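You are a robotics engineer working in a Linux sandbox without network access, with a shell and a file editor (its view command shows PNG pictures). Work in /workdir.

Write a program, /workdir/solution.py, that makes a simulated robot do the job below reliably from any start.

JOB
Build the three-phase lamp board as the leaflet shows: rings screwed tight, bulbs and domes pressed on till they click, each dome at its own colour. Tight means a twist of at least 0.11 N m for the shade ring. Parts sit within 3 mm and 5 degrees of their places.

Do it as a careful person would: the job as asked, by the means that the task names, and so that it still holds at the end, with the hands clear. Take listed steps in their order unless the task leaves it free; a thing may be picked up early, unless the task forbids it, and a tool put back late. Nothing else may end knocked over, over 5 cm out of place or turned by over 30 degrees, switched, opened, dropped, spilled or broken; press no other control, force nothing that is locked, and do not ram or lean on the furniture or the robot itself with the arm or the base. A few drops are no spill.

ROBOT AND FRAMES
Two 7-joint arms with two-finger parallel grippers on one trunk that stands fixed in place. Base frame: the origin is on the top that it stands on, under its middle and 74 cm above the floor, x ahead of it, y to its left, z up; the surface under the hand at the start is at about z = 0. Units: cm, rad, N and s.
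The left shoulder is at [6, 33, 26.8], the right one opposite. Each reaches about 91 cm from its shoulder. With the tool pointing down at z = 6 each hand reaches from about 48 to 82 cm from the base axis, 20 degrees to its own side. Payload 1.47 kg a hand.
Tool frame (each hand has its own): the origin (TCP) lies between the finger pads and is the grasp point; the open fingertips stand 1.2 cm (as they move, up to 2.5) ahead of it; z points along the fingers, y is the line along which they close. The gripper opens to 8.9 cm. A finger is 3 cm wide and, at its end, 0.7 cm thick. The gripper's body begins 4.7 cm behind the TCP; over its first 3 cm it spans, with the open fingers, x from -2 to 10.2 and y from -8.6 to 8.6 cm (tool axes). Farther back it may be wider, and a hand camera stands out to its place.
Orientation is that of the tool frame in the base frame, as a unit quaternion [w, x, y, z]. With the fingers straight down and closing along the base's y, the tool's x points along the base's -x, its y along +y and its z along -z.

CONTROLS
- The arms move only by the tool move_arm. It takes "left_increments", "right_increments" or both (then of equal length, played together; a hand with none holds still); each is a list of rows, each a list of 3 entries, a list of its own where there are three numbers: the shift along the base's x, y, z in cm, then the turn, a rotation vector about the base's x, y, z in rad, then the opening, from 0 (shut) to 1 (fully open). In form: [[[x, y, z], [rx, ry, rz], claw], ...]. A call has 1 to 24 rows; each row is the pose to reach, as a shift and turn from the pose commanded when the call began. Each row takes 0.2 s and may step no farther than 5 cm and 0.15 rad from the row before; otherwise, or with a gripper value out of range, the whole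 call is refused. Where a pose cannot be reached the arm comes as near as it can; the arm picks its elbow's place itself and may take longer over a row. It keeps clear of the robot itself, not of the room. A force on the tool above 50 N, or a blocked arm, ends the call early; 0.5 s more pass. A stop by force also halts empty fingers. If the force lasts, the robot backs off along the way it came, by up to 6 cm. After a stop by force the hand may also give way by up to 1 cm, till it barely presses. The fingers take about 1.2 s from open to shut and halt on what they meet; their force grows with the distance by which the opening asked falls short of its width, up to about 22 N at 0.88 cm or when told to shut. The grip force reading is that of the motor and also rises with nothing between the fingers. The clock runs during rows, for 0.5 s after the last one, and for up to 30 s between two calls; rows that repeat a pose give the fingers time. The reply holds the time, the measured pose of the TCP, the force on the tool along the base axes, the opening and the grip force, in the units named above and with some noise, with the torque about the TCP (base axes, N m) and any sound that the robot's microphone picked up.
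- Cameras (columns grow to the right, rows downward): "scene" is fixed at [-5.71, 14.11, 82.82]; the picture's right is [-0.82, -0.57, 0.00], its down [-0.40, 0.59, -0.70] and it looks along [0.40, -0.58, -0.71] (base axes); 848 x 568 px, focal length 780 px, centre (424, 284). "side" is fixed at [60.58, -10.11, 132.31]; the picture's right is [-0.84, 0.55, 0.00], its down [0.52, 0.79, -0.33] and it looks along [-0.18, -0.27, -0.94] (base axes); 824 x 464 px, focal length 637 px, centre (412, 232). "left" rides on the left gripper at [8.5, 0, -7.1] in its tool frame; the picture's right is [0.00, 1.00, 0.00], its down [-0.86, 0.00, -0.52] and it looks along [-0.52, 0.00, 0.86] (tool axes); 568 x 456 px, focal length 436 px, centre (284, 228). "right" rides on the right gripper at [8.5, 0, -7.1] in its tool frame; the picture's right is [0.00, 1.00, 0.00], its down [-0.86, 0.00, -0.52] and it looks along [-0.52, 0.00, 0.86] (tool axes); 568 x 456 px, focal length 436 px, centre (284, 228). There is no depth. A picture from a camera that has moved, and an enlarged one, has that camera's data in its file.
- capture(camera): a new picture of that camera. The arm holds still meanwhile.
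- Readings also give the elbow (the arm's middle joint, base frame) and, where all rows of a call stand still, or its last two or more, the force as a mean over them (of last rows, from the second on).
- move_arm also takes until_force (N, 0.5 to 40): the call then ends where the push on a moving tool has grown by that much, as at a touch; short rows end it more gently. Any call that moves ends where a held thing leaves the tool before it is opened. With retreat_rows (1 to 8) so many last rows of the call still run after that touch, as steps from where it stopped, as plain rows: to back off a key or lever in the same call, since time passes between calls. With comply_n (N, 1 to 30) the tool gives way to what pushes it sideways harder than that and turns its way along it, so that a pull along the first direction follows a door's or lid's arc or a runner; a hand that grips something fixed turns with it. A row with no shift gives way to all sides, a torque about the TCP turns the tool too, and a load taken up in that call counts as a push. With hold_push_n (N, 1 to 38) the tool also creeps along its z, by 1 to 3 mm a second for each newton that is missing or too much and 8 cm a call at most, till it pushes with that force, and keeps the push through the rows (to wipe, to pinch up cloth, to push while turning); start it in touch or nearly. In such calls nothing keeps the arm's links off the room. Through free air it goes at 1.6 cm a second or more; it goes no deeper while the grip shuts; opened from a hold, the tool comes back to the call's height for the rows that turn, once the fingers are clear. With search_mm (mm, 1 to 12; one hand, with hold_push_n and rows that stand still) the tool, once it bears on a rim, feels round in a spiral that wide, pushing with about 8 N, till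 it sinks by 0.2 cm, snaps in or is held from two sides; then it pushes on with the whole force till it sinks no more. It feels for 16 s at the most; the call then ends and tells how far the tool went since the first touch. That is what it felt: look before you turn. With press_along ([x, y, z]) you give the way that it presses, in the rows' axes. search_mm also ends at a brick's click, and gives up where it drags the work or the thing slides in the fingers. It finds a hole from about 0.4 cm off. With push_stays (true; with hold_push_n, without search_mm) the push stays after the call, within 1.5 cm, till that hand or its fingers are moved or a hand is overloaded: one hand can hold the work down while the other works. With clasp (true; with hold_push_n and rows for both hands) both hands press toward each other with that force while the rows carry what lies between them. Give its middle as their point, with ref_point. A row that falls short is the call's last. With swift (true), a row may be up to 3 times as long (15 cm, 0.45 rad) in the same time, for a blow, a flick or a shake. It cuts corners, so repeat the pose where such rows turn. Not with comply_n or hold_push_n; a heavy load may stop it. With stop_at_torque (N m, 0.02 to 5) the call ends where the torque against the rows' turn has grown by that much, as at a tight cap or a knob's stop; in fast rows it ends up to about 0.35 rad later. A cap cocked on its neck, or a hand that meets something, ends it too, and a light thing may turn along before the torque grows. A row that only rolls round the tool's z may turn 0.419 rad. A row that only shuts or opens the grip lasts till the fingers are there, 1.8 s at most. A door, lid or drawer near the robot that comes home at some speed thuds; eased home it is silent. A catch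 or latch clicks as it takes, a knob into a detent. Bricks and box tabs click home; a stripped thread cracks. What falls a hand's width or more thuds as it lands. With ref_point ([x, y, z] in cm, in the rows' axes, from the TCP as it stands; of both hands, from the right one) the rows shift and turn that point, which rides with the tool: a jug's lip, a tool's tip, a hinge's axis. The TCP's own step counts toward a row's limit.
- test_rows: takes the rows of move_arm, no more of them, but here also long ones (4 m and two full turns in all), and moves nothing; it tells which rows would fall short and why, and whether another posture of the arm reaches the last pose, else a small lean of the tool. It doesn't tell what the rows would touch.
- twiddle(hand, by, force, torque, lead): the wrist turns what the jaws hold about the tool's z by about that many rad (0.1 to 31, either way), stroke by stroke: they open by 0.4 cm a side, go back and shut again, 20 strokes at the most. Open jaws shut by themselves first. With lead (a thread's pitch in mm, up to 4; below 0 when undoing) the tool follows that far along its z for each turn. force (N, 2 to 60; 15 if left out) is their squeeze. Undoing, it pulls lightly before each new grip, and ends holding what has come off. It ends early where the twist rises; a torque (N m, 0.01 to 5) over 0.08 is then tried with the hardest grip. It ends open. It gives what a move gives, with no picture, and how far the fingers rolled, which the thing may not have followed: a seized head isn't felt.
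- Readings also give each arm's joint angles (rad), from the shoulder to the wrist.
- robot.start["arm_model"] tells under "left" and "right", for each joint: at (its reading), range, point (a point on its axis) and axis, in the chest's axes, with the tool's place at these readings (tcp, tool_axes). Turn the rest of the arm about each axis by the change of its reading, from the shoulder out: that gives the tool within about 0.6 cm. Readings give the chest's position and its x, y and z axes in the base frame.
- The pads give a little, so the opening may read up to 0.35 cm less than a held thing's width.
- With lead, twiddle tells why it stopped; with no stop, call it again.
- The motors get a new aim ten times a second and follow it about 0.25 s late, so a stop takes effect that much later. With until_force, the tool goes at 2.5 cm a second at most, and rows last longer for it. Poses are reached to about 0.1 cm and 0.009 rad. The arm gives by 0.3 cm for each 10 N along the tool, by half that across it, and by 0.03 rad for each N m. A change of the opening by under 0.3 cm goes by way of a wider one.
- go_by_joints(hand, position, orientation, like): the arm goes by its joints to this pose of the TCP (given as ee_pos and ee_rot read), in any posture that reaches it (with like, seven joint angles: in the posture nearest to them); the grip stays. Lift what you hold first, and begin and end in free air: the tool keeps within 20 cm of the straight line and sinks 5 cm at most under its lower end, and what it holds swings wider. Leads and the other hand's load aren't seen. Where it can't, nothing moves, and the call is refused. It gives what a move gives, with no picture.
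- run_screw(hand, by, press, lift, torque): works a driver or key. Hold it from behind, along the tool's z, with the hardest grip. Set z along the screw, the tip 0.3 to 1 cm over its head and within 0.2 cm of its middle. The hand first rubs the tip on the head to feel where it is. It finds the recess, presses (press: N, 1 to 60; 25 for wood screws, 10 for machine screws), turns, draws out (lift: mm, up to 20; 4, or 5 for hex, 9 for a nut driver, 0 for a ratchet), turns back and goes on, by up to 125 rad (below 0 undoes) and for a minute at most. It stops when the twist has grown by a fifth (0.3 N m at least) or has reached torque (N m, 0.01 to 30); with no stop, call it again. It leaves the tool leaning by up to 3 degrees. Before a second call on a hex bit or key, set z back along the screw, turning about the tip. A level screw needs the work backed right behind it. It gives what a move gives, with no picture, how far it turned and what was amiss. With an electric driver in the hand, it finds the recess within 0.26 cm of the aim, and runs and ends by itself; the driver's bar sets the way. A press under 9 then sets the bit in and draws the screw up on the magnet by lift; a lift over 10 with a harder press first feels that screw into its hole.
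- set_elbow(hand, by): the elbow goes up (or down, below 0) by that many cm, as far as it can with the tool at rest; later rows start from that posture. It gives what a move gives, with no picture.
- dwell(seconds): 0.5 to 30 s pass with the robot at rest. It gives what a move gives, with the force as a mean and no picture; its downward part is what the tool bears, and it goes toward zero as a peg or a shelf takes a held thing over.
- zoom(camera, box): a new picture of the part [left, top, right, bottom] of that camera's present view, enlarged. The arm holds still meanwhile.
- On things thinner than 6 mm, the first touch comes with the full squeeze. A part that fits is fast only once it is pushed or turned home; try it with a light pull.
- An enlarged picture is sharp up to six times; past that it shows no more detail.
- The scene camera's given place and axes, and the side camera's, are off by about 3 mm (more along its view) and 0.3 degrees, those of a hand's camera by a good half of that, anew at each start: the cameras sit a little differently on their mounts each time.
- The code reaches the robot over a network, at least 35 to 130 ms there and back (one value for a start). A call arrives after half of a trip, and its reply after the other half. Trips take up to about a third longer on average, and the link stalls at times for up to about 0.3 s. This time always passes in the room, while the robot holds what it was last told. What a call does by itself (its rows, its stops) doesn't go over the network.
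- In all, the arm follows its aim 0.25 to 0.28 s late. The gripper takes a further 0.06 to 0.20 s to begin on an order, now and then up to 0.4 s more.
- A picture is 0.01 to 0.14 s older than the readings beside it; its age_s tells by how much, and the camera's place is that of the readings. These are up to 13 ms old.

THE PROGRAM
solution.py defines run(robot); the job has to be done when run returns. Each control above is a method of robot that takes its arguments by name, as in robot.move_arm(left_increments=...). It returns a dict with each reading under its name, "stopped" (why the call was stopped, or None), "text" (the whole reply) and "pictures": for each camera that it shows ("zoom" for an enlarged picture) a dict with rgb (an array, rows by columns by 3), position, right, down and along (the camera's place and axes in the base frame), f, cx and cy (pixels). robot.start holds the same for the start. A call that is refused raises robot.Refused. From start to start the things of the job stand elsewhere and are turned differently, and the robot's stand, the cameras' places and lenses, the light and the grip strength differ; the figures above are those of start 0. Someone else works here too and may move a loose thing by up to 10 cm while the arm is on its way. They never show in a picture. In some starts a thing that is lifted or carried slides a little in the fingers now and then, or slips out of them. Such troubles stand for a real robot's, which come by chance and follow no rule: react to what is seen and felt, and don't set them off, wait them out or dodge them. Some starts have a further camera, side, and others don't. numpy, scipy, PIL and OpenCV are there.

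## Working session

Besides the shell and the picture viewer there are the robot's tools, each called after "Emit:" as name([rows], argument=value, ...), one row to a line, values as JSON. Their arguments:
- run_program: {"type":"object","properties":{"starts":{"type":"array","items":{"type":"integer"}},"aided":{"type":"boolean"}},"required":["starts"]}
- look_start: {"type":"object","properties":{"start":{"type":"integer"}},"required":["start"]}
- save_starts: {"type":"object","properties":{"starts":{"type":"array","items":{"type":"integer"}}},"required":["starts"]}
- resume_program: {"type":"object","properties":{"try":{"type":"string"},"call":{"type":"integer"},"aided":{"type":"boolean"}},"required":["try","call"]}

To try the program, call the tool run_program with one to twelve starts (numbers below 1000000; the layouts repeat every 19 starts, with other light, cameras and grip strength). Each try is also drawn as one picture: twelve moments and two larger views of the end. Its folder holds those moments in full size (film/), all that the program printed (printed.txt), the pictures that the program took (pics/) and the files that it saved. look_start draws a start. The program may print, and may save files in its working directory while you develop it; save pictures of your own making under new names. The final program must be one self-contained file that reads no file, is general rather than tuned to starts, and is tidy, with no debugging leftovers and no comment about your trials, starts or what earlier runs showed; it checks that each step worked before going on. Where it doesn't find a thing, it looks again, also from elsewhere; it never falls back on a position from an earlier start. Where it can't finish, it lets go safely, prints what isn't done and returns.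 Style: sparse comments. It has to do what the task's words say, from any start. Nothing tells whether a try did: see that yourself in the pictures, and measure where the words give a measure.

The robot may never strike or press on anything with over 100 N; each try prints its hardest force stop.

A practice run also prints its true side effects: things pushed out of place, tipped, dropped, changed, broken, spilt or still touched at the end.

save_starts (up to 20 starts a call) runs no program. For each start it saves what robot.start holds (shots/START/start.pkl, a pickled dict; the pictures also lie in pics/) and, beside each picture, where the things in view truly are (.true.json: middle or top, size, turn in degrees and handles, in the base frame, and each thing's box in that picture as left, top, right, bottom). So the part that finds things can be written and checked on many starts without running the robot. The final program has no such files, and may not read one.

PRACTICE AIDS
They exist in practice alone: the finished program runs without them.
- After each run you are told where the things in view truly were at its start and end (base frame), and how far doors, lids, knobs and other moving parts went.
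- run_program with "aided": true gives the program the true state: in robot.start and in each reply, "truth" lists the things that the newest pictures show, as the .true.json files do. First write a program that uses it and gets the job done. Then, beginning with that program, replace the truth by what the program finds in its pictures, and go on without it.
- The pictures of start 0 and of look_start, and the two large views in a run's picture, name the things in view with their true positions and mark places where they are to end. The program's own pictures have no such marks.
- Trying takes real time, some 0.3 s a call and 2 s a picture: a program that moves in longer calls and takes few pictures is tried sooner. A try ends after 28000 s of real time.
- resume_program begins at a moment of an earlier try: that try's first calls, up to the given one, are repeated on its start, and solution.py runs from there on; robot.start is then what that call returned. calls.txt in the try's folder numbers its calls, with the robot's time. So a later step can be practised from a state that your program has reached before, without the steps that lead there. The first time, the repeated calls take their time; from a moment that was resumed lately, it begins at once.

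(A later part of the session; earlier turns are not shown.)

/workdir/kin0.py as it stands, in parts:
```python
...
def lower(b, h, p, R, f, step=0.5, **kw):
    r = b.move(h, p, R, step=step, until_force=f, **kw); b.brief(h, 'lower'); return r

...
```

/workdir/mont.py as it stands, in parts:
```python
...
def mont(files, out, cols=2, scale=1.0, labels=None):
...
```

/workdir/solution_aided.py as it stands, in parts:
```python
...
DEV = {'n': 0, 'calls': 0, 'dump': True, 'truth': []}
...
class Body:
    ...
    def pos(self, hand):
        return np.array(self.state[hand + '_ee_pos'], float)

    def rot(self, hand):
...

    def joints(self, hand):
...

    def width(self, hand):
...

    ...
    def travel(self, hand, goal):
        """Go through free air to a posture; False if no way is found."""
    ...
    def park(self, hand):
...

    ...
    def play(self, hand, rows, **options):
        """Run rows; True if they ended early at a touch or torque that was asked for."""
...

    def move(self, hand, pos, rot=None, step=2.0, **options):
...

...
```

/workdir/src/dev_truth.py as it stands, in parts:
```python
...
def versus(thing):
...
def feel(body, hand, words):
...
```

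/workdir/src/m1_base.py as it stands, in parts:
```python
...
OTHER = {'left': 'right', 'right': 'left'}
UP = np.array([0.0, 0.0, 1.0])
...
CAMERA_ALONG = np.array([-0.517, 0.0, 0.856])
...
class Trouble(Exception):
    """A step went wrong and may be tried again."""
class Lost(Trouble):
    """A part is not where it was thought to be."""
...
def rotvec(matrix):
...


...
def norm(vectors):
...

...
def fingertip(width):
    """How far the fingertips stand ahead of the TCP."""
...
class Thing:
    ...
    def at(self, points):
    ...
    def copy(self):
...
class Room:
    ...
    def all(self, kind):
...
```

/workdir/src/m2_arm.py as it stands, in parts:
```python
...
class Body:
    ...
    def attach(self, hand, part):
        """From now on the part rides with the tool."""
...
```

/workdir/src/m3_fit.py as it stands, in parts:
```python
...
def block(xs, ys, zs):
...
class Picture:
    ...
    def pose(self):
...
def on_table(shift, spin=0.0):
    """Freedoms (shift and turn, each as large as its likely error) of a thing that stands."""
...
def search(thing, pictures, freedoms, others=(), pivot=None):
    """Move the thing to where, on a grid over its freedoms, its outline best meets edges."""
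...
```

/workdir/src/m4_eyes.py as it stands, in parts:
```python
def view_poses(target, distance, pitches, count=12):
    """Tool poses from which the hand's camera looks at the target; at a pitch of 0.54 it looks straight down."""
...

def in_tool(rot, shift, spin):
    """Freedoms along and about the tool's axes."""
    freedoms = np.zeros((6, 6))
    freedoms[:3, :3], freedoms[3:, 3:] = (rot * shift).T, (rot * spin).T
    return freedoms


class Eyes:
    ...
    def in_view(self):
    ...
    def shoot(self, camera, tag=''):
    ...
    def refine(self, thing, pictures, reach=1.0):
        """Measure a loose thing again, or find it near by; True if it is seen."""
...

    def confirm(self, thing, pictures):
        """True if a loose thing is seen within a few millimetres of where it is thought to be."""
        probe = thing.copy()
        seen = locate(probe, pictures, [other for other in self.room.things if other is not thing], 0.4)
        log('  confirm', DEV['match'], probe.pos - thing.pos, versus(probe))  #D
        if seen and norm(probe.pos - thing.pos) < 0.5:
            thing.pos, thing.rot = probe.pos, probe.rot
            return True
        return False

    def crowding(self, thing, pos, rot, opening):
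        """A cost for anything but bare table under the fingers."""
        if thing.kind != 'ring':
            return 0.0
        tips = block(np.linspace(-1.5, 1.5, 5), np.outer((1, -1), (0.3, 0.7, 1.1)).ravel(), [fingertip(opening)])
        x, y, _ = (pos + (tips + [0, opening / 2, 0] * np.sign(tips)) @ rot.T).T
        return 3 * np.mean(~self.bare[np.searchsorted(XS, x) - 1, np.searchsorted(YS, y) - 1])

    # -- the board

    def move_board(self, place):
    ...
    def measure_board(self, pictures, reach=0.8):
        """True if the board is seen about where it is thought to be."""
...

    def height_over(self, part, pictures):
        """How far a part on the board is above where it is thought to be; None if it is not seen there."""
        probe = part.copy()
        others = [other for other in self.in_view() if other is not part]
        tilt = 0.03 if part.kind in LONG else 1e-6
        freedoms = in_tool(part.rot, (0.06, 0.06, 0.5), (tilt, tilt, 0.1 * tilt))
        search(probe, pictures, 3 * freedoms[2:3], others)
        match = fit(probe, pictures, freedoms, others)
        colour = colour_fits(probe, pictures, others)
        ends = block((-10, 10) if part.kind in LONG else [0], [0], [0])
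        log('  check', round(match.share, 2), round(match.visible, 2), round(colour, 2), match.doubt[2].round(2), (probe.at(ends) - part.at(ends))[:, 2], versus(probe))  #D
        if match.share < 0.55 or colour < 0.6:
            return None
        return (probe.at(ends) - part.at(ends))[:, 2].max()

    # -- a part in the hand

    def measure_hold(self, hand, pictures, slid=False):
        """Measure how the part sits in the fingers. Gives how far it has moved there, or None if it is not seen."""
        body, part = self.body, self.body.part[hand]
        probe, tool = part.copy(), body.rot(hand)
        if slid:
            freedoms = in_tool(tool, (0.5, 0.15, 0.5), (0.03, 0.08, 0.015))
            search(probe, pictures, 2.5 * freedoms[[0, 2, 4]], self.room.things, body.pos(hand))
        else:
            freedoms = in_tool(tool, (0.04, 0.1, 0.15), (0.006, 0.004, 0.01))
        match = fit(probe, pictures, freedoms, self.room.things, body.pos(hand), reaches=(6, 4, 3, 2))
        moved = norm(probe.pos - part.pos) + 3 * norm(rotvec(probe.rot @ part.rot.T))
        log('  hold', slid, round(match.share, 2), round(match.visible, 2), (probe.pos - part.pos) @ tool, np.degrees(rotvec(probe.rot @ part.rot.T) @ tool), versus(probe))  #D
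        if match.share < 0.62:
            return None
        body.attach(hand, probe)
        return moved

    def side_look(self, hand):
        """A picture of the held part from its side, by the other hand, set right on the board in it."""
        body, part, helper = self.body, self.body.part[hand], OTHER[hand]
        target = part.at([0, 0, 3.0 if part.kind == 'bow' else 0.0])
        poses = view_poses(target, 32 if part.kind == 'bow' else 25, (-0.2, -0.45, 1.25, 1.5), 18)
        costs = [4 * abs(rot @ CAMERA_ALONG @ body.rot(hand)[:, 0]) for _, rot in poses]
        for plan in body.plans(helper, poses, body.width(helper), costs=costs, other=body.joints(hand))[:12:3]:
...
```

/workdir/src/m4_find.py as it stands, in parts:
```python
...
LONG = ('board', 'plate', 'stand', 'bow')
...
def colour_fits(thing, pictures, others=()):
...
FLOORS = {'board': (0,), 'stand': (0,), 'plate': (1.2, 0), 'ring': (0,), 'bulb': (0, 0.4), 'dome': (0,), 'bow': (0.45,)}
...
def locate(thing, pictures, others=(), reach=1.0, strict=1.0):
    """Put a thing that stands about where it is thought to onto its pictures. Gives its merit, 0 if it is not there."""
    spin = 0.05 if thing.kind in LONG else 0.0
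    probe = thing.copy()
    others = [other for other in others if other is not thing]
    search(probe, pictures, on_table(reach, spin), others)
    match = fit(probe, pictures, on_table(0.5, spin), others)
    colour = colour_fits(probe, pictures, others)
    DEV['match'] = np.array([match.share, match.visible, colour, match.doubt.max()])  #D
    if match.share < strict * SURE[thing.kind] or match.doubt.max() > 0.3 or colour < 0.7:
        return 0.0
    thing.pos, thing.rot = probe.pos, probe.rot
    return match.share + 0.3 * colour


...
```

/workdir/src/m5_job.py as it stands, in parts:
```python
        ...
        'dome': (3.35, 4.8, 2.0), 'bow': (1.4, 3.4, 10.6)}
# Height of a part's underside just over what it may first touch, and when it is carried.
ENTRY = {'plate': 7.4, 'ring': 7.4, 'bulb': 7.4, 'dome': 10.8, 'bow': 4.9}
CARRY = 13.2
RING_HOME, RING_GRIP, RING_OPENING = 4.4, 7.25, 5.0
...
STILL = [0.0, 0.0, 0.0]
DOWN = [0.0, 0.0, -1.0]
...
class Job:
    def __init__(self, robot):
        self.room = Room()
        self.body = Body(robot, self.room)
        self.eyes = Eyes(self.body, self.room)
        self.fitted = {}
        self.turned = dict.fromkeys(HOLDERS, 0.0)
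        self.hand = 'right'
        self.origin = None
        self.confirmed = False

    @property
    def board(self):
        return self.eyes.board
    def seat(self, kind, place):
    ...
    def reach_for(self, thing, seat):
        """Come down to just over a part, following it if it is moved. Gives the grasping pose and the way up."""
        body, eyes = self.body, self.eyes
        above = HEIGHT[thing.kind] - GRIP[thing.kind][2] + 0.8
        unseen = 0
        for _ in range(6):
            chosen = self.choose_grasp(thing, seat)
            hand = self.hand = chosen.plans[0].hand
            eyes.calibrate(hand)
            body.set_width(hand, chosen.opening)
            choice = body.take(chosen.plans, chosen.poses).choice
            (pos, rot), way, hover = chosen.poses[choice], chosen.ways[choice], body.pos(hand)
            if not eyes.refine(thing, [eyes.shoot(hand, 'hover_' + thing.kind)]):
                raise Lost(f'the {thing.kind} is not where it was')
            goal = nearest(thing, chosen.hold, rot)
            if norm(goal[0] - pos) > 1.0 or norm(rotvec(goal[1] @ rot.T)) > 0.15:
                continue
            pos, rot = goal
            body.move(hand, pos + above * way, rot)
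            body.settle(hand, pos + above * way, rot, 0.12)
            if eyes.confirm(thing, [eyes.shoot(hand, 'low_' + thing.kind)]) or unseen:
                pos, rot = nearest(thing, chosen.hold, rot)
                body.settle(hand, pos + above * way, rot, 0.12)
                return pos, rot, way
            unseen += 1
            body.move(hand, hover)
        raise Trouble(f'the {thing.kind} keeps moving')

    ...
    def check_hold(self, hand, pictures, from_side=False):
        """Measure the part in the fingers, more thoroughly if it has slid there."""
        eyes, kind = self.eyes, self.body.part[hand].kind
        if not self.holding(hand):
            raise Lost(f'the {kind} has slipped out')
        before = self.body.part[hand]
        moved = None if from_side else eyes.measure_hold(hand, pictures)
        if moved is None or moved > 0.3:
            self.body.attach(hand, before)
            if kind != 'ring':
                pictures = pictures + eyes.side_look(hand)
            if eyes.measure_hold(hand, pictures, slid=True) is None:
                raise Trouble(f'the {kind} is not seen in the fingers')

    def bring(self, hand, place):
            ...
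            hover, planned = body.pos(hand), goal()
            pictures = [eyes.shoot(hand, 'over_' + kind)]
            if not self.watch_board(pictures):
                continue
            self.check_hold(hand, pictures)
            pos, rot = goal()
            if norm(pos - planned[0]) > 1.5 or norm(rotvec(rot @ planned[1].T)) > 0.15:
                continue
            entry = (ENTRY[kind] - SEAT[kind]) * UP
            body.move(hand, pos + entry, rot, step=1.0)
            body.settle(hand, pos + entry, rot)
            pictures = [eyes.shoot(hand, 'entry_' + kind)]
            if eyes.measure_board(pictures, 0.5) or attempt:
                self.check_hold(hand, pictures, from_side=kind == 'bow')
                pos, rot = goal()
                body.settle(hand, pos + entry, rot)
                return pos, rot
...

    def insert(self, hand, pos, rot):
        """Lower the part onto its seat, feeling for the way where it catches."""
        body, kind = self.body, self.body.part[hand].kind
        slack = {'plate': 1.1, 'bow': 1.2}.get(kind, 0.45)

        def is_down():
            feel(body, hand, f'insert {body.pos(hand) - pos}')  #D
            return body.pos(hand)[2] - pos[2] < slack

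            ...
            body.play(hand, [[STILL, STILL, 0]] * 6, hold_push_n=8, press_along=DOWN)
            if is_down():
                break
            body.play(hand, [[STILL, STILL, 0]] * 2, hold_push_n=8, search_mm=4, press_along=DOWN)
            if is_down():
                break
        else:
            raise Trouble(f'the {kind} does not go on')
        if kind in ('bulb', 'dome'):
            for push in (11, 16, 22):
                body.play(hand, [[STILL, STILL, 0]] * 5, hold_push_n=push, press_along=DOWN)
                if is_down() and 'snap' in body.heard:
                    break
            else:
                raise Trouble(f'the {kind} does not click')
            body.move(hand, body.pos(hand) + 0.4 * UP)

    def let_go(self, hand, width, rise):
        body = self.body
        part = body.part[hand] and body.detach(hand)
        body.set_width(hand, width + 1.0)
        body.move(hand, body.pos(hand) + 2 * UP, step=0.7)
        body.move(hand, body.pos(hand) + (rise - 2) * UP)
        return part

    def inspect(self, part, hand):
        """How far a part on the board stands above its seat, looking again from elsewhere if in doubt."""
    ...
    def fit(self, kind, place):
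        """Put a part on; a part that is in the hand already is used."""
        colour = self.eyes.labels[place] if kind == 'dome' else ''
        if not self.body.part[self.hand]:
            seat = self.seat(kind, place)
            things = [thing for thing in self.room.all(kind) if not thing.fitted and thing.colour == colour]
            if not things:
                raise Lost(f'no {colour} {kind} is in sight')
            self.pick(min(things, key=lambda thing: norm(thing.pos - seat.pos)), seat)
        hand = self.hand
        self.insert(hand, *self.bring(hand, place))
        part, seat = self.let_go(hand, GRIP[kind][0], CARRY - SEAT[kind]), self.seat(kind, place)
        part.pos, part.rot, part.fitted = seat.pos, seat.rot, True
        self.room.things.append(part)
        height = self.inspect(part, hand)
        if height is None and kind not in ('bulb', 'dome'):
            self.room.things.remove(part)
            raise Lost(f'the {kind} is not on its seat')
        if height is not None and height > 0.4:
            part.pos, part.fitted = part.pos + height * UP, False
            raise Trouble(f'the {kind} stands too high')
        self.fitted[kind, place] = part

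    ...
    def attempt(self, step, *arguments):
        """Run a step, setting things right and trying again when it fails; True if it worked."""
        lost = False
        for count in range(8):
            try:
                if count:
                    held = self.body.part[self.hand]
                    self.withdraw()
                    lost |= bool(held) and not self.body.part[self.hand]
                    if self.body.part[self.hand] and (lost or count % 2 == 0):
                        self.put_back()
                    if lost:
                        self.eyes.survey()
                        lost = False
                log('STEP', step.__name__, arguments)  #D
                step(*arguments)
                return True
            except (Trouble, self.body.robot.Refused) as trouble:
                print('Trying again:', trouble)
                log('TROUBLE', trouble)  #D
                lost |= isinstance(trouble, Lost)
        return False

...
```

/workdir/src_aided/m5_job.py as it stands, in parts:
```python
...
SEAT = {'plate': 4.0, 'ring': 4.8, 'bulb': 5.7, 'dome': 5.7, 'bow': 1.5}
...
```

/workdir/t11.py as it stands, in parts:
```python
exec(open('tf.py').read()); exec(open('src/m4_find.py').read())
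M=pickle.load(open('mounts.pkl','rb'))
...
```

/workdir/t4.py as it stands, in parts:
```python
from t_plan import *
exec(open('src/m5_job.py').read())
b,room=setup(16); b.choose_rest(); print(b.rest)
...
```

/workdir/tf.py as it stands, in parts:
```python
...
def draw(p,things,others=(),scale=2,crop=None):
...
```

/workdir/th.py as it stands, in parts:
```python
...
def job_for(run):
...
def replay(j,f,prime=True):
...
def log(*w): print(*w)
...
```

```bash
cd /workdir && python3 - <<'EOF'
s=open('src/m4_find.py').read()
s=s.replace("or colour < 0.7:","or colour < (0.3 if thing.kind == 'board' else 0.7):")
open('src/m4_find.py','w').write(s)

s=open('src/m4_eyes.py').read()
old=s[s.index("    def confirm(self"):s.index("    def crowding")]
new='''    def confirm(self, thing, pictures):
        """True if the last picture shows a loose thing where it is thought to be. Both together give its height."""
        probe, others = thing.copy(), [other for other in self.room.things if other is not thing]
        seen = locate(probe, pictures[-1:], others, 0.6, 0.8)
        log('  confirm', DEV['match'], probe.pos - thing.pos, versus(probe))  #D
        if not seen or norm(probe.pos - thing.pos) > 0.8:
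            return False
        if len(FLOORS[thing.kind]) > 1:
            free = probe.copy()
            freedoms = np.vstack([on_table(0.5, 0.02), [0, 0, 0.6, 0, 0, 0]])
            search(free, pictures, freedoms[[0, 1, 3]], others)
            fit(free, pictures, freedoms, others)
            log('  height', versus(free))  #D
            free.pos[2] = min(FLOORS[thing.kind], key=lambda z: abs(z - free.pos[2]))
            if locate(free, pictures[-1:], others, 0.4, 0.8):
                probe = free
        thing.pos, thing.rot = probe.pos, probe.rot
        return True

'''
s=s.replace(old,new)
old=s[s.index("    def height_over"):]
new='''    def height_over(self, part, pictures):
        """How far a part on the board is above where it is thought to be; None if it is not seen there."""
        probe = part.copy()
        others = [other for other in self.in_view() if other is not part]
        spin = {'plate': (0.03, 0.03, 0.003), 'bow': (0.04, 0.01, 0.003)}.get(part.kind, (1e-6,) * 3)
        freedoms = freedoms_in(part.rot, (0.06, 0.06, 0.5), spin)
        search(probe, pictures, 2 * freedoms[[2, 3]], others)
        match = fit(probe, pictures, freedoms, others)
        colour = colour_fits(probe, pictures, others)
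        ends = block((-10, 10) if part.kind in LONG else [0], [0], [0])
        log('  check', round(match.share, 2), round(match.visible, 2), round(colour, 2), match.doubt[2].round(2), (probe.at(ends) - part.at(ends))[:, 2], versus(probe))  #D
        if match.share < 0.55 or colour < 0.5:
            return None
        return (probe.at(ends) - part.at(ends))[:, 2].max()

    # -- a part in the hand

    def measure_hold(self, hand, pictures, slid=False):
        """Measure how the part sits in the fingers. Gives how far it has moved there, or None if it is not seen."""
        body, part, others = self.body, self.body.part[hand], self.room.things
        probe, tool = part.copy(), body.rot(hand)
        pads = body.pos(hand) + (fingertip(body.width(hand)) - 0.9) * tool[:, 2]
        if slid:
            freedoms = freedoms_in(tool, (0.5, 0.15, 0.5), (0.1 if part.kind in LONG else 0.02, 0.08, 0.015))
            for chosen in ([0, 2, 4], [3], [0, 2, 4], [3]):
                search(probe, pictures, 2.2 * freedoms[chosen], others, pads)
        else:
            freedoms = freedoms_in(tool, (0.04, 0.1, 0.15), (0.006, 0.004, 0.01))
        match = fit(probe, pictures, freedoms, others, pads, reaches=(6, 4, 3, 2))
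        moved = norm(probe.pos - part.pos) + 3 * norm(rotvec(probe.rot @ part.rot.T))
        log('  hold', slid, round(match.share, 2), round(match.visible, 2), (probe.pos - part.pos) @ tool, np.degrees(rotvec(probe.rot @ part.rot.T) @ tool), versus(probe))  #D
        if match.share < 0.62:
            return None
        body.attach(hand, probe)
        return moved

    def side_looks(self, hand):
        """Two slanting pictures of the held part by the other hand, each set right on the board in it."""
        body, part, helper = self.body, self.body.part[hand], OTHER[hand]
        target = part.at([0, 0, 3.0 if part.kind == 'bow' else 0.0])
        poses = view_poses(target, 32 if part.kind in LONG else 25, (-0.2, -0.45, 1.25, 1.5), 18)
        slants = np.array([rot @ CAMERA_ALONG @ body.rot(hand)[:, 0] for _, rot in poses])
        pictures = []
        for slant in (0.55, -0.55):
            plans = body.plans(helper, poses, body.width(helper), costs=6 * np.abs(slants - slant), other=body.joints(hand))
            if any(body.travel(helper, plan.q) for plan in plans[:12:3]):
                pictures.append(self.shoot(helper, 'side'))
                self.set_right(pictures[-1])
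                log('  side look', DEV['match'], pictures[-1].mount - self.mounts[helper], pictures[-1].pose()[1][:, 2])  #D
        body.park(helper)
        return pictures

    def set_right(self, picture):
        """Correct a picture's camera pose so that the board appears where it is known to be."""
        picture.mount = picture.mount.copy()
        guide, others = self.board.copy(), self.in_view()[1:]
        if locate(guide, [picture], others, strict=0.5):
            for reaches, guides in (((10,), {picture: guide}), ((3, 2), None)):
                fit(self.board.copy(), [picture], on_table(0.001), others, None, picture.mount, reaches, guides)
'''
s=s.replace(old,new)
s=s.replace('''def in_tool(rot, shift, spin):
    """Freedoms along and about the tool's axes."""''','''def freedoms_in(rot, shift, spin):
    """Freedoms along and about the axes of a frame."""''')
open('src/m4_eyes.py','w').write(s)

s=open('src/m5_job.py').read()
s=s.replace("""# Height of a part's underside just over what it may first touch, and when it is carried.
ENTRY = {'plate': 7.4, 'ring': 7.4, 'bulb': 7.4, 'dome': 10.8, 'bow': 4.9}
""","""# Height of a part's underside over its seat: clear of what it may first touch, and where the fit gets tight.
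ENTRY = {'plate': 3.6, 'ring': 2.8, 'bulb': 2.8, 'dome': 5.2, 'bow': 4.2}
NARROW = {'plate': 1.7, 'ring': 0.9, 'bulb': 1.3, 'dome': 1.3, 'bow': 2.6}
""")
s=s.replace("entry = (ENTRY[kind] - SEAT[kind]) * UP","entry = ENTRY[kind] * UP")
s=s.replace("eyes.side_look(hand)","eyes.side_looks(hand)")
s=s.replace("""            if not eyes.refine(thing, [eyes.shoot(hand, 'hover_' + thing.kind)]):""","""            pictures = [eyes.shoot(hand, 'hover_' + thing.kind)]
            if not eyes.refine(thing, pictures):""")
s=s.replace("eyes.confirm(thing, [eyes.shoot(hand, 'low_' + thing.kind)])","eyes.confirm(thing, pictures + [eyes.shoot(hand, 'low_' + thing.kind)])")
old=s[s.index("    def insert(self"):s.index("    def let_go")]
new='''    def lower(self, hand, pos, rot, heights):
        """Go down in stages, so that the arm's drift is taken out on the way; True if something is touched."""
        for height in heights:
            touched = self.body.move(hand, pos + height * UP, rot, step=0.2, until_force=3)
            feel(self.body, hand, f'lower {self.body.pos(hand) - pos}')  #D
            if touched:
                return True
        return self.body.state[hand + '_wrist_force'][2] > 2

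    def insert(self, hand, pos, rot):
        """Lower the part onto its seat, feeling for the way where it catches."""
        body, kind = self.body, self.body.part[hand].kind

        def height():
            return body.pos(hand)[2] - pos[2]

        def press(force, rows, **options):
            body.play(hand, [[STILL, STILL, 0]] * rows, hold_push_n=force, press_along=DOWN, **options)
            feel(body, hand, f'insert {body.pos(hand) - pos}')  #D

        body.heard = ''
        if not self.lower(hand, pos, rot, [*(NARROW[kind] + np.array([1.2, 0.8, 0.45, 0.15])), -0.6]):
            raise Trouble(f'the {kind} met nothing at its seat')
        feel(body, hand, f'insert {body.pos(hand) - pos}')  #D
        if kind == 'bow' and height() > NARROW[kind] + 0.15 and self.failures < 2:
            raise Trouble('the legs of the bow miss their holes')
        slack = 1.1 if kind == 'plate' else 0.45
        caught = height() > slack
        for attempt in range(7):
            if height() < slack:
                break
            if attempt % 2:
                press(8, 2, search_mm=4)
            else:
                press(8, 6)
        else:
            raise Trouble(f'the {kind} does not go on')
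        if kind == 'bow' and caught:
            self.check_hold(hand, [self.eyes.shoot(hand, 'seated_bow')], from_side=True)
            if norm(body.part[hand].pos - self.seat(kind, 0).pos) > 0.6:
                raise Trouble('the legs of the bow are not in their holes')
        if kind in ('bulb', 'dome'):
            for force in (11, 16, 22):
                press(force, 5)
                if 'snap' in body.heard:
                    break
            else:
                raise Trouble(f'the {kind} does not click')
            body.move(hand, body.pos(hand) + 0.4 * UP)

'''
s=s.replace(old,new)
old=s[s.index("        height = self.inspect(part, hand)\n        if height is None and kind"):s.index("        self.fitted[kind, place] = part")]
new='''        if kind in ('bulb', 'dome'):
            self.eyes.measure_board([self.eyes.shoot(hand, 'done_' + kind)])
        else:
            height = self.inspect(part, hand)
            if height is None:
                self.room.things.remove(part)
                raise Lost(f'the {kind} is not on its seat')
            if height > 0.4:
                part.pos, part.fitted = part.pos + height * UP, False
                raise Trouble(f'the {kind} stands too high')
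'''
s=s.replace(old,new)
s=s.replace("        self.confirmed = False\n\n    @property","        self.confirmed = False\n        self.failures = 0\n\n    @property")
s=s.replace("""        for count in range(8):
            try:
                if count:""","""        for self.failures in range(8):
            try:
                if self.failures:""").replace("(lost or count % 2 == 0)","(lost or self.failures % 3 == 0)")
open('src/m5_job.py','w').write(s)
EOF
cat > t17.py <<'EOF'
from th import *
for run in sys.argv[1:]:
    j=job_for(run)
    for f in sorted(glob.glob(run+'/d*_low_bulb.pkl')+glob.glob(run+'/d*_low_plate.pkl')):
        n=int(f.split('/d')[-1][:3]); g=glob.glob(f'{run}/d{n-1:03d}_*')[0]; k=f.split('_')[-1][:-4]
        a=replay(j,g); b=replay(j,f); tool=j.body.pos(b.r['camera'])
        t=min(j.room.all(k),key=lambda t:norm((t.pos-tool)[:2])); j.eyes.confirm(t,[a,b]); print('   =>',versus(t))
EOF
python3 t17.py runs/025_start12 runs/025_start3 | cut -c1-170
cat > t18.py <<'EOF'
from th import *
for run in sys.argv[1:]:
    j=job_for(run); f=glob.glob(run+'/d*_entry_bow.pkl')[0]; n=int(f.split('/d')[-1][:3])
    a=replay(j,f); b=replay(j,glob.glob(f'{run}/d{n+1:03d}_*')[0]); j.eyes.set_right(b); t0=time.time()
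    j.eyes.measure_hold(a.r['camera'],[a,b],True); print(time.time()-t0)
    f=glob.glob(run+'/d*_done_bow.pkl')[0]; a=replay(j,f); j.eyes.height_over(j.room.all('bow')[0],[a])
EOF
python3 t18.py runs/025_start*
```

```text
  confirm [0.99 0.59 1.   0.02] [-0.   -0.03  0.  ] plate [ 20.8  -16.82   1.2 ] yaw 74.4 tilt 0.0 | err [-0.   -0.02  0.  ] yaw -105.0 tilt 0
  height plate [ 20.78 -16.88   1.2 ] yaw 74.4 tilt 0.0 | err [-0.02 -0.08 -0.  ] yaw -105.0 tilt 0
   => plate [ 20.81 -16.75   1.2 ] yaw 74.4 tilt 0.0 | err [0.01 0.05 0.  ] yaw -105.0 tilt 0
  confirm [0.85 0.96 1.   0.04] [-0.03 -0.01  0.  ] bulb [44.68 -5.44  0.  ] yaw 0.0 tilt 0.0 | err [-0.02 -0.04  0.03] yaw 64.0 tilt 0
  height bulb [44.74 -5.46  0.07] yaw 0.0 tilt 0.0 | err [ 0.04 -0.06  0.1 ] yaw 64.0 tilt 0
   => bulb [44.68 -5.44  0.  ] yaw 0.0 tilt 0.0 | err [-0.02 -0.04  0.02] yaw 64.0 tilt 0
  confirm [0.68 0.97 1.   0.04] [0.09 0.06 0.  ] bulb [ 44.41 -27.59   0.4 ] yaw 0.0 tilt 0.0 | err [0.31 0.11 0.43] yaw 111.0 tilt 0 BIGERR
  height bulb [ 44.19 -27.67   0.12] yaw -0.0 tilt 0.0 | err [0.09 0.03 0.15] yaw 111.0 tilt 0
   => bulb [ 44.09 -27.69   0.  ] yaw -0.0 tilt 0.0 | err [-0.01  0.01  0.03] yaw 111.0 tilt 0
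  confirm [0.78 0.97 0.69 0.04] [0. 0. 0.] bulb [ 48.7  -29.53   0.  ] yaw 0.0 tilt 0.0 | err [-0.    0.07  0.03] yaw -29.0 tilt 0
   => bulb [ 48.7  -29.53   0.  ] yaw 0.0 tilt 0.0 | err [-0.    0.07  0.03] yaw -29.0 tilt 0
  confirm [0.79 0.97 0.69 0.03] [0. 0. 0.] bulb [ 48.71 -29.52   0.  ] yaw 0.0 tilt 0.0 | err [0.01 0.08 0.03] yaw -29.0 tilt 0
   => bulb [ 48.71 -29.52   0.  ] yaw 0.0 tilt 0.0 | err [0.01 0.08 0.03] yaw -29.0 tilt 0
  confirm [0.99 0.58 0.75 0.01] [0.03 0.02 0.  ] plate [ 19.66 -18.59   1.2 ] yaw 92.5 tilt 0.0 | err [-0.04 -0.09  0.  ] yaw -87.0 tilt 0
  height plate [ 19.66 -18.59   1.19] yaw 92.5 tilt 0.0 | err [-0.04 -0.09 -0.01] yaw -87.0 tilt 0
   => plate [ 19.66 -18.66   1.2 ] yaw 92.5 tilt 0.0 | err [-0.04 -0.16  0.  ] yaw -87.0 tilt 0
  confirm [0.81 0.97 1.   0.03] [-0.06  0.01  0.  ] bulb [ 43.11 -22.3    0.  ] yaw 0.0 tilt 0.0 | err [-0.09 -0.1   0.03] yaw 180.0 tilt 0
  height bulb [ 43.21 -22.33   0.11] yaw -0.0 tilt 0.0 | err [ 0.01 -0.13  0.13] yaw 180.0 tilt 0
   => bulb [ 43.11 -22.3    0.  ] yaw -0.0 tilt 0.0 | err [-0.09 -0.1   0.02] yaw 180.0 tilt 0
  confirm [0.72 0.96 1.   0.03] [-0.07  0.07  0.  ] bulb [ 50.43 -18.16   0.  ] yaw 0.0 tilt 0.0 | err [-0.07 -0.06  0.03] yaw -95.0 tilt 0
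  height bulb [ 50.52 -18.28   0.16] yaw -0.0 tilt 0.0 | err [ 0.02 -0.18  0.18] yaw -95.0 tilt 0
   => bulb [ 50.43 -18.16   0.  ] yaw -0.0 tilt 0.0 | err [-0.07 -0.06  0.02] yaw -95.0 tilt 0
  confirm [0.79 0.96 0.5  0.04] [0. 0. 0.] bulb [ 50.73 -12.75   0.  ] yaw 0.0 tilt 0.0 | err [ 0.03 -0.05  0.03] yaw -117.0 tilt 0
   => bulb [ 50.73 -12.75   0.  ] yaw 0.0 tilt 0.0 | err [ 0.03 -0.05  0.03] yaw -117.0 tilt 0
  confirm [0.77 0.97 1.   0.03] [-0.01  0.02  0.  ] bulb [ 50.67 -12.79   0.  ] yaw 0.0 tilt 0.0 | err [-0.03 -0.09  0.03] yaw -117.0 tilt 0
  height bulb [ 50.7  -12.84   0.07] yaw 0.0 tilt 0.0 | err [-0.   -0.14  0.09] yaw -117.0 tilt 0
   => bulb [ 50.67 -12.79   0.  ] yaw 0.0 tilt 0.0 | err [-0.03 -0.09  0.03] yaw -117.0 tilt 0
  hold True 0.9 0.33 [-0.03  0.16 -0.01] [-0.76 -0.11 -0.13] bow [ 36.13 -19.13   4.91] yaw 82.2 tilt 0.9 | err [ 0.03  0.06 -0.05] yaw 82.0 tilt 1
0.640343427658081
  check 0.85 0.57 1.0 0.19 [-0.04 -0.06] bow [ 35.93 -19.15   1.45] yaw -97.7 tilt 1.9 | err [ 0.03 -0.08 -0.11] yaw 82.0 tilt 2
  hold True 0.9 0.33 [-0.02 -0.04  0.02] [ 0.05 -0.09  0.06] bow [ 34.91 -18.74   4.87] yaw 91.1 tilt 0.1 | err [-0.07  0.06  0.02] yaw 91.0 tilt 0
0.6000387668609619
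  check 0.88 0.55 1.0 0.18 [0.1  0.06] bow [ 34.96 -18.68   1.58] yaw -88.8 tilt 1.2 | err [-0.08  0.01  0.03] yaw 91.0 tilt 2
  hold True 0.58 0.41 [ 0.05 -0.19  1.12] [ 1.01  0.47 -0.1 ] bow [ 35.38 -22.85   3.83] yaw 84.9 tilt 1.2 | err [ 0.3   0.02 -1.13] yaw 85.0 tilt 4 BIGERR
0.6139504909515381
  check 0.43 0.54 0.08 0.33 [-0.92 -0.94] bow [ 35.65 -22.77   0.57] yaw -95.3 tilt 4.8 | err [ 0.33 -0.13  2.  ] yaw 85.0 tilt 90 BIGERR
  hold True 0.9 0.34 [-0.02  0.08  0.07] [-0.54  0.09  0.11] bow [ 35.26 -21.17   4.84] yaw 88.5 tilt 0.3 | err [ 0.03  0.01 -0.01] yaw 89.0 tilt 0
0.6259925365447998
  check 0.66 0.61 1.0 0.23 [ 0.14 -0.  ] bow [ 35.18 -21.19   1.57] yaw -91.4 tilt 1.4 | err [0.04 0.07 0.02] yaw 89.0 tilt 1
```

```bash
cd /workdir && cat > t18.py <<'EOF'
from th import *
run='runs/025_start3'
j=job_for(run); f=glob.glob(run+'/d*_entry_bow.pkl')[0]; n=int(f.split('/d')[-1][:3])
a=replay(j,f); b=replay(j,glob.glob(f'{run}/d{n+1:03d}_*')[0]); j.eyes.set_right(b); hand='right'; body=j.body
part=body.part[hand]; tool=body.rot(hand); pads=body.pos(hand)+(fingertip(1.4)-0.9)*tool[:,2]
fr=freedoms_in(tool,(0.5,0.15,0.5),(0.1,0.08,0.015)); ims=[]
for seq in ([],[[3]],[[0,2,4]],[[3],[0,2,4]]):
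    p=part.copy()
    for c in seq: search(p,[a,b],2.2*fr[c],j.room.things,pads); print('  ',c,versus(p))
    m=fit(p,[a,b],fr,j.room.things,pads,reaches=(6,4,3,2)); print(seq,round(m.share,2),versus(p))
    ims.append(draw(b,[p],j.room.things,2)[250:800,250:1000])
mont(ims,'v/a.png',2)
EOF
python3 t18.py
```

```text
[] 0.84 bow [ 35.64 -22.88   4.86] yaw 85.0 tilt 0.4 | err [ 0.45  0.06 -0.09] yaw 85.0 tilt 4 BIGERR
   [3] bow [ 34.72 -22.84   4.98] yaw 84.8 tilt 4.4 | err [-0.01  0.05  0.01] yaw 85.0 tilt 4
[[3]] 0.87 bow [ 34.69 -22.87   4.89] yaw 85.0 tilt 4.8 | err [ 0.01  0.01 -0.08] yaw 85.0 tilt 4
   [0, 2, 4] bow [ 35.56 -22.93   3.85] yaw 84.8 tilt 0.4 | err [ 0.38  0.01 -1.1 ] yaw 85.0 tilt 4 BIGERR
[[0, 2, 4]] 0.58 bow [ 35.38 -22.85   3.83] yaw 84.9 tilt 1.2 | err [ 0.3   0.02 -1.13] yaw 85.0 tilt 4 BIGERR
   [3] bow [ 34.72 -22.84   4.98] yaw 84.8 tilt 4.4 | err [-0.01  0.05  0.01] yaw 85.0 tilt 4
   [0, 2, 4] bow [ 34.72 -22.84   4.98] yaw 84.8 tilt 4.4 | err [-0.01  0.05  0.01] yaw 85.0 tilt 4
[[3], [0, 2, 4]] 0.87 bow [ 34.69 -22.87   4.89] yaw 85.0 tilt 4.8 | err [ 0.01  0.01 -0.08] yaw 85.0 tilt 4
```

View /workdir/v/a.png

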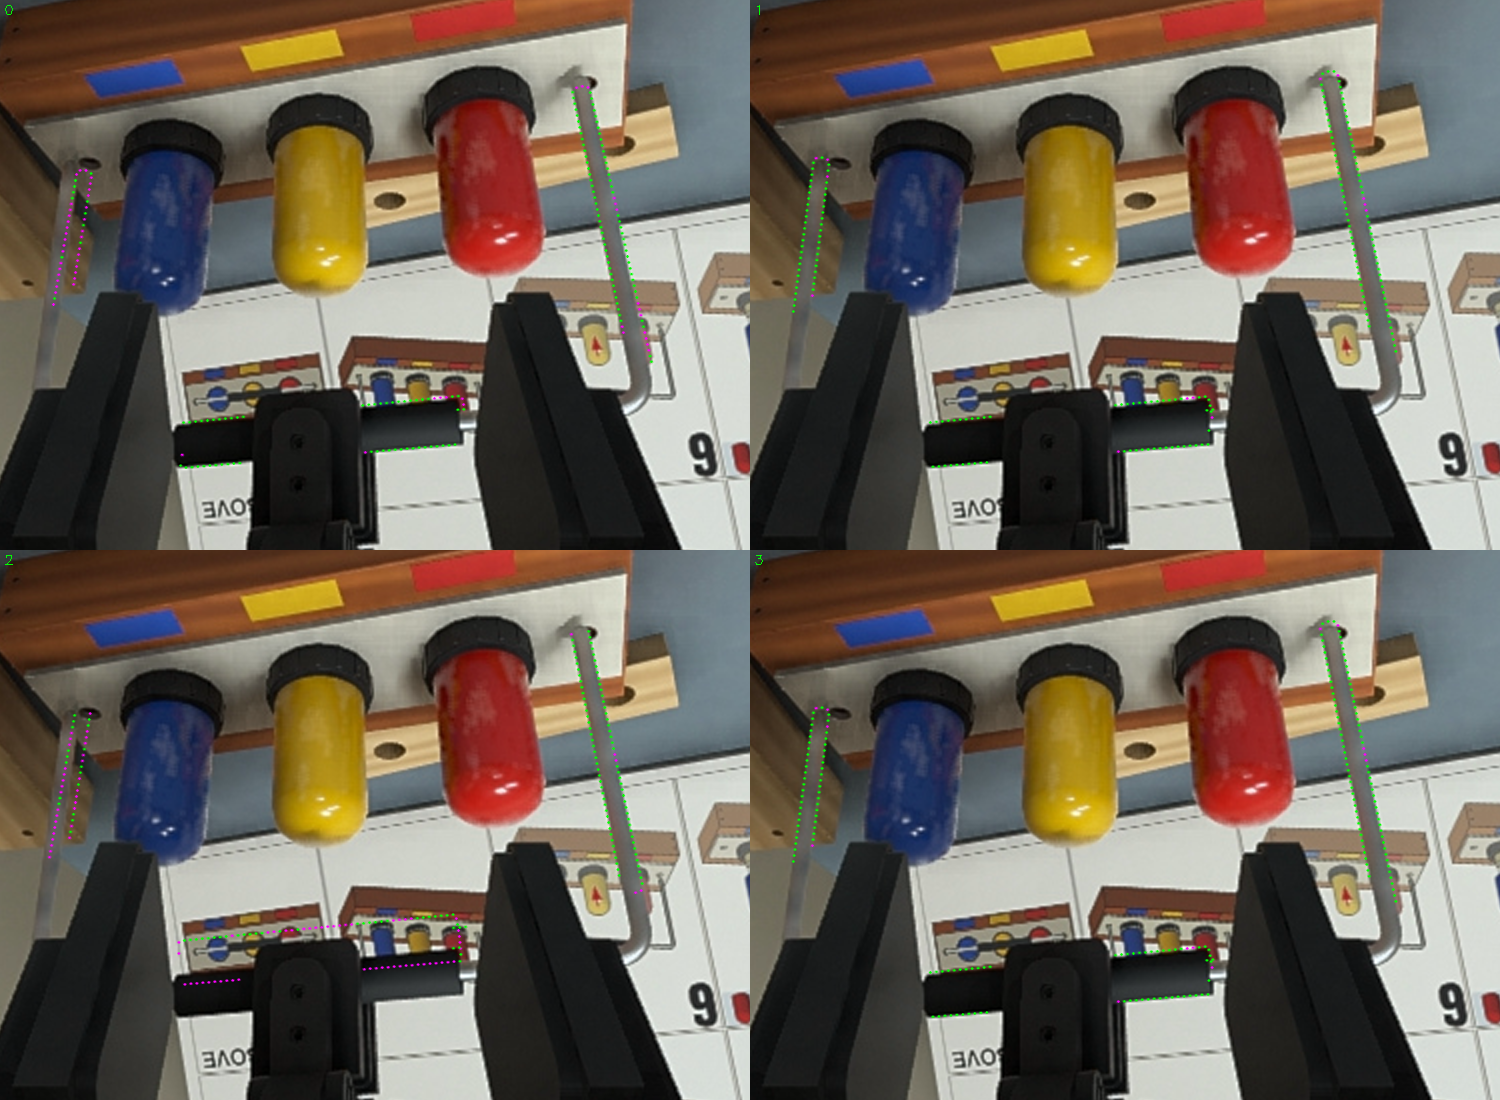

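```bash
cd /workdir && ls && wc -l src/* && cat build.py && cat src/m1_base.py
```

```text
build.py
dl.py
exp.py
geo.py
kin0.py
lib0.py
mont.py
mounts.pkl
pics
runs
shots
solution.py
solution_aided.py
sph.py
src
src_aided
st.py
start0
t10.py
t11.py
t12.py
t13.py
t14.py
t15.py
t16.py
t17.py
t18.py
t2.py
t3.py
t4.py
t5.py
t6.py
t7.py
t8.py
t9.py
t_plan.py
tf.py
th.py
v
  105 src/dev_eyes.py
   57 src/dev_truth.py
  167 src/m1_base.py
  364 src/m2_arm.py
  312 src/m3_fit.py
  306 src/m4_eyes.py
  206 src/m4_find.py
  476 src/m5_job.py
 1993 total
import sys,re
mode=sys.argv[1]
files={'truth':'m1_base dev_truth m2_arm dev_eyes m5_job','dev':'m1_base dev_truth m2_arm m3_fit m4_find m4_eyes m5_job','final':'m1_base m2_arm m3_fit m4_find m4_eyes m5_job'}[mode].split()
s=''.join(open(f'src/{f}.py').read() for f in files)
if mode=='final':
    s='\n'.join(l for l in s.split('\n') if not l.rstrip().endswith('#D'))
if 'nodump' in sys.argv: s=s.replace("'dump': True","'dump': False")
open('solution.py','w').write(s); compile(s,'solution.py','exec'); print(len(s.split('\n')),'lines')
"""Builds the three-phase lamp board: plate, shade rings, bulbs, domes, guard bow.

Lengths are in cm. A thing's frame has its origin in the middle of its underside,
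x along its length and z up.
"""
from dataclasses import dataclass, field

import cv2
import numpy as np
from scipy import ndimage
from scipy.sparse.csgraph import dijkstra
from scipy.spatial import ConvexHull
from scipy.spatial.transform import Rotation

HANDS = ('left', 'right')
OTHER = {'left': 'right', 'right': 'left'}
UP = np.array([0.0, 0.0, 1.0])
FULL_WIDTH = 8.89
CAMERA_AT = np.array([8.5, 0.0, -7.1])
CAMERA_ALONG = np.array([-0.517, 0.0, 0.856])

HOLDERS = (-6.0, 0.0, 6.0)
BOARD_TOP, COLLAR_TOP, HOLDER_TOP = 4.0, 5.7, 7.0
BOW_SPAN, BOW_BAR = 9.8, 11.6
SEAT = {'plate': 4.0, 'ring': 4.8, 'bulb': 5.7, 'dome': 5.7, 'bow': 1.5}
HEIGHT = {'plate': 0.4, 'ring': 1.2, 'bulb': 4.65, 'dome': 5.7, 'bow': 12.3}

# Upright prisms round each thing: shift along it, half length, half width, rounding, height.
SOLIDS = {
    'board': [(0, 11.5, 4.8, 0, BOARD_TOP)] + [(x, 0, 0, 1.4, HOLDER_TOP) for x in HOLDERS],
    'plate': [(0, 11.2, 2.8, 0, 0.4)],
    'ring': [(0, 0, 0, 2.0, 1.2)],
    'bulb': [(0, 0, 0, 1.1, 4.7)],
    'dome': [(0, 0, 0, 1.7, 5.7)],
    'bow': [(0, 9.5, 0, 0.7, 12.3)],
    'stand': [(0, 11.5, 2.5, 0, 3.6)],
}


class Trouble(Exception):
    """A step went wrong and may be tried again."""


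class Lost(Trouble):
    """A part is not where it was thought to be."""


def turn(vector):
    return Rotation.from_rotvec(vector).as_matrix()


def rotvec(matrix):
    return Rotation.from_matrix(matrix).as_rotvec()


def rz(angle):
    return turn([0.0, 0.0, angle])


def wrap(angle):
    return (angle + np.pi) % (2 * np.pi) - np.pi


def norm(vectors):
    return np.linalg.norm(vectors, axis=-1)


def unit(vectors):
    return vectors / np.maximum(norm(vectors), 1e-9)[..., None]


def heading_of(rot):
    return np.arctan2(rot[1, 0], rot[0, 0])


def facing(heading, pitch=0.0, roll=0.0):
    """Tool pointing down with its camera towards the heading, then leaned about its y and x."""
    return rz(heading) @ np.diag([1.0, -1.0, -1.0]) @ turn([0, pitch, 0]) @ turn([roll, 0, 0])


def headings(count):
    return np.arange(count) * 2 * np.pi / count


def fingertip(width):
    """How far the fingertips stand ahead of the TCP."""
    return np.sqrt(30.25 - (width / 2 - 0.9) ** 2) - 3.0


@dataclass(eq=False)
class Thing:
    kind: str
    pos: np.ndarray
    rot: np.ndarray = field(default_factory=lambda: np.eye(3))
    colour: str = ''
    held: bool = False
    fitted: bool = False

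    def at(self, points):
        return self.pos + np.asarray(points, float) @ self.rot.T

    def local(self, points):
        return (points - self.pos) @ self.rot

    def copy(self):
        return Thing(self.kind, self.pos.copy(), self.rot.copy(), self.colour, self.held)

    def upright(self):
        return abs(self.rot[2, 2]) > 0.9

    def solids(self):
        if not self.upright():
            reach = max(HEIGHT[self.kind] / 2, SOLIDS[self.kind][0][1])
            return [(*self.at([0, 0, HEIGHT[self.kind] / 2])[:2], 0, 0, 0, reach, 3.4)]
        return [(*self.at([x, 0, 0])[:2], heading_of(self.rot), length, width, rounding, self.pos[2] + height)
                for x, length, width, rounding, height in SOLIDS[self.kind]]


class Room:
    """What the arms must keep off. Until it has been seen, it is taken to be narrow and full."""
    LEAN = 0.54
    MAST_FOOT = [(0, 0, 0, 0, 0, 5.6, 4.6), (-2.3, 0, 0, 9.7, 2.9, 0, 9.6)]

    def __init__(self):
        self.right_edge = -41.0
        self.far_wall = 64.0
        self.leaflets = [(-200.0, 200.0, 45.0)]
        self.unknown = [(40, 0, 0, 24, 100, 0, 12.8)]
        self.things = []

    def all(self, kind):
        return [thing for thing in self.things if thing.kind == kind]

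    def wall_gap(self, points):
        """Distance of each point from the shelf, the walls and the leaflets, which lean back."""
        x, y, z = np.moveaxis(points, -1, 0)
        gap = np.minimum(np.minimum(y - self.right_edge + 4.5, self.far_wall - x), x + 32)
        near = (x > 32) & (z < 40)
        low, high, foot = np.array(self.leaflets).T
        x, y, z = x[near, None], y[near, None], z[near, None]
        ahead = (foot + self.LEAN * z - x) / np.hypot(1, self.LEAN)
        gap[near] = np.minimum(gap[near], outside(ahead, np.maximum(low - y, y - high), z - 27).min(1))
        return gap

    def gap(self, points, skip=()):
        """Distance of each point from the nearest obstacle other than the table."""
        gap = self.wall_gap(points)
        solids = [solid for thing in self.things if thing not in skip for solid in thing.solids()]
        low = points[..., 2] < 22
        gap[low] = np.minimum(gap[low], solid_gap(points[low], self.MAST_FOOT + self.unknown + solids))
        return gap


def solid_gap(points, solids):
    cx, cy, yaw, length, width, rounding, top = np.array(solids).T
    dx, dy = points[:, :1] - cx, points[:, 1:2] - cy
    along = np.abs(dx * np.cos(yaw) + dy * np.sin(yaw)) - length
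    across = np.abs(dy * np.cos(yaw) - dx * np.sin(yaw)) - width
    return outside(outside(along, across) - rounding, points[:, 2:] - top).min(1)


def outside(*excess):
    """Signed distance from a box, given how far a point lies beyond each pair of its faces."""
    excess = np.array(np.broadcast_arrays(*excess))
    return np.sqrt((np.maximum(excess, 0) ** 2).sum(0)) + np.minimum(excess.max(0), 0)
```

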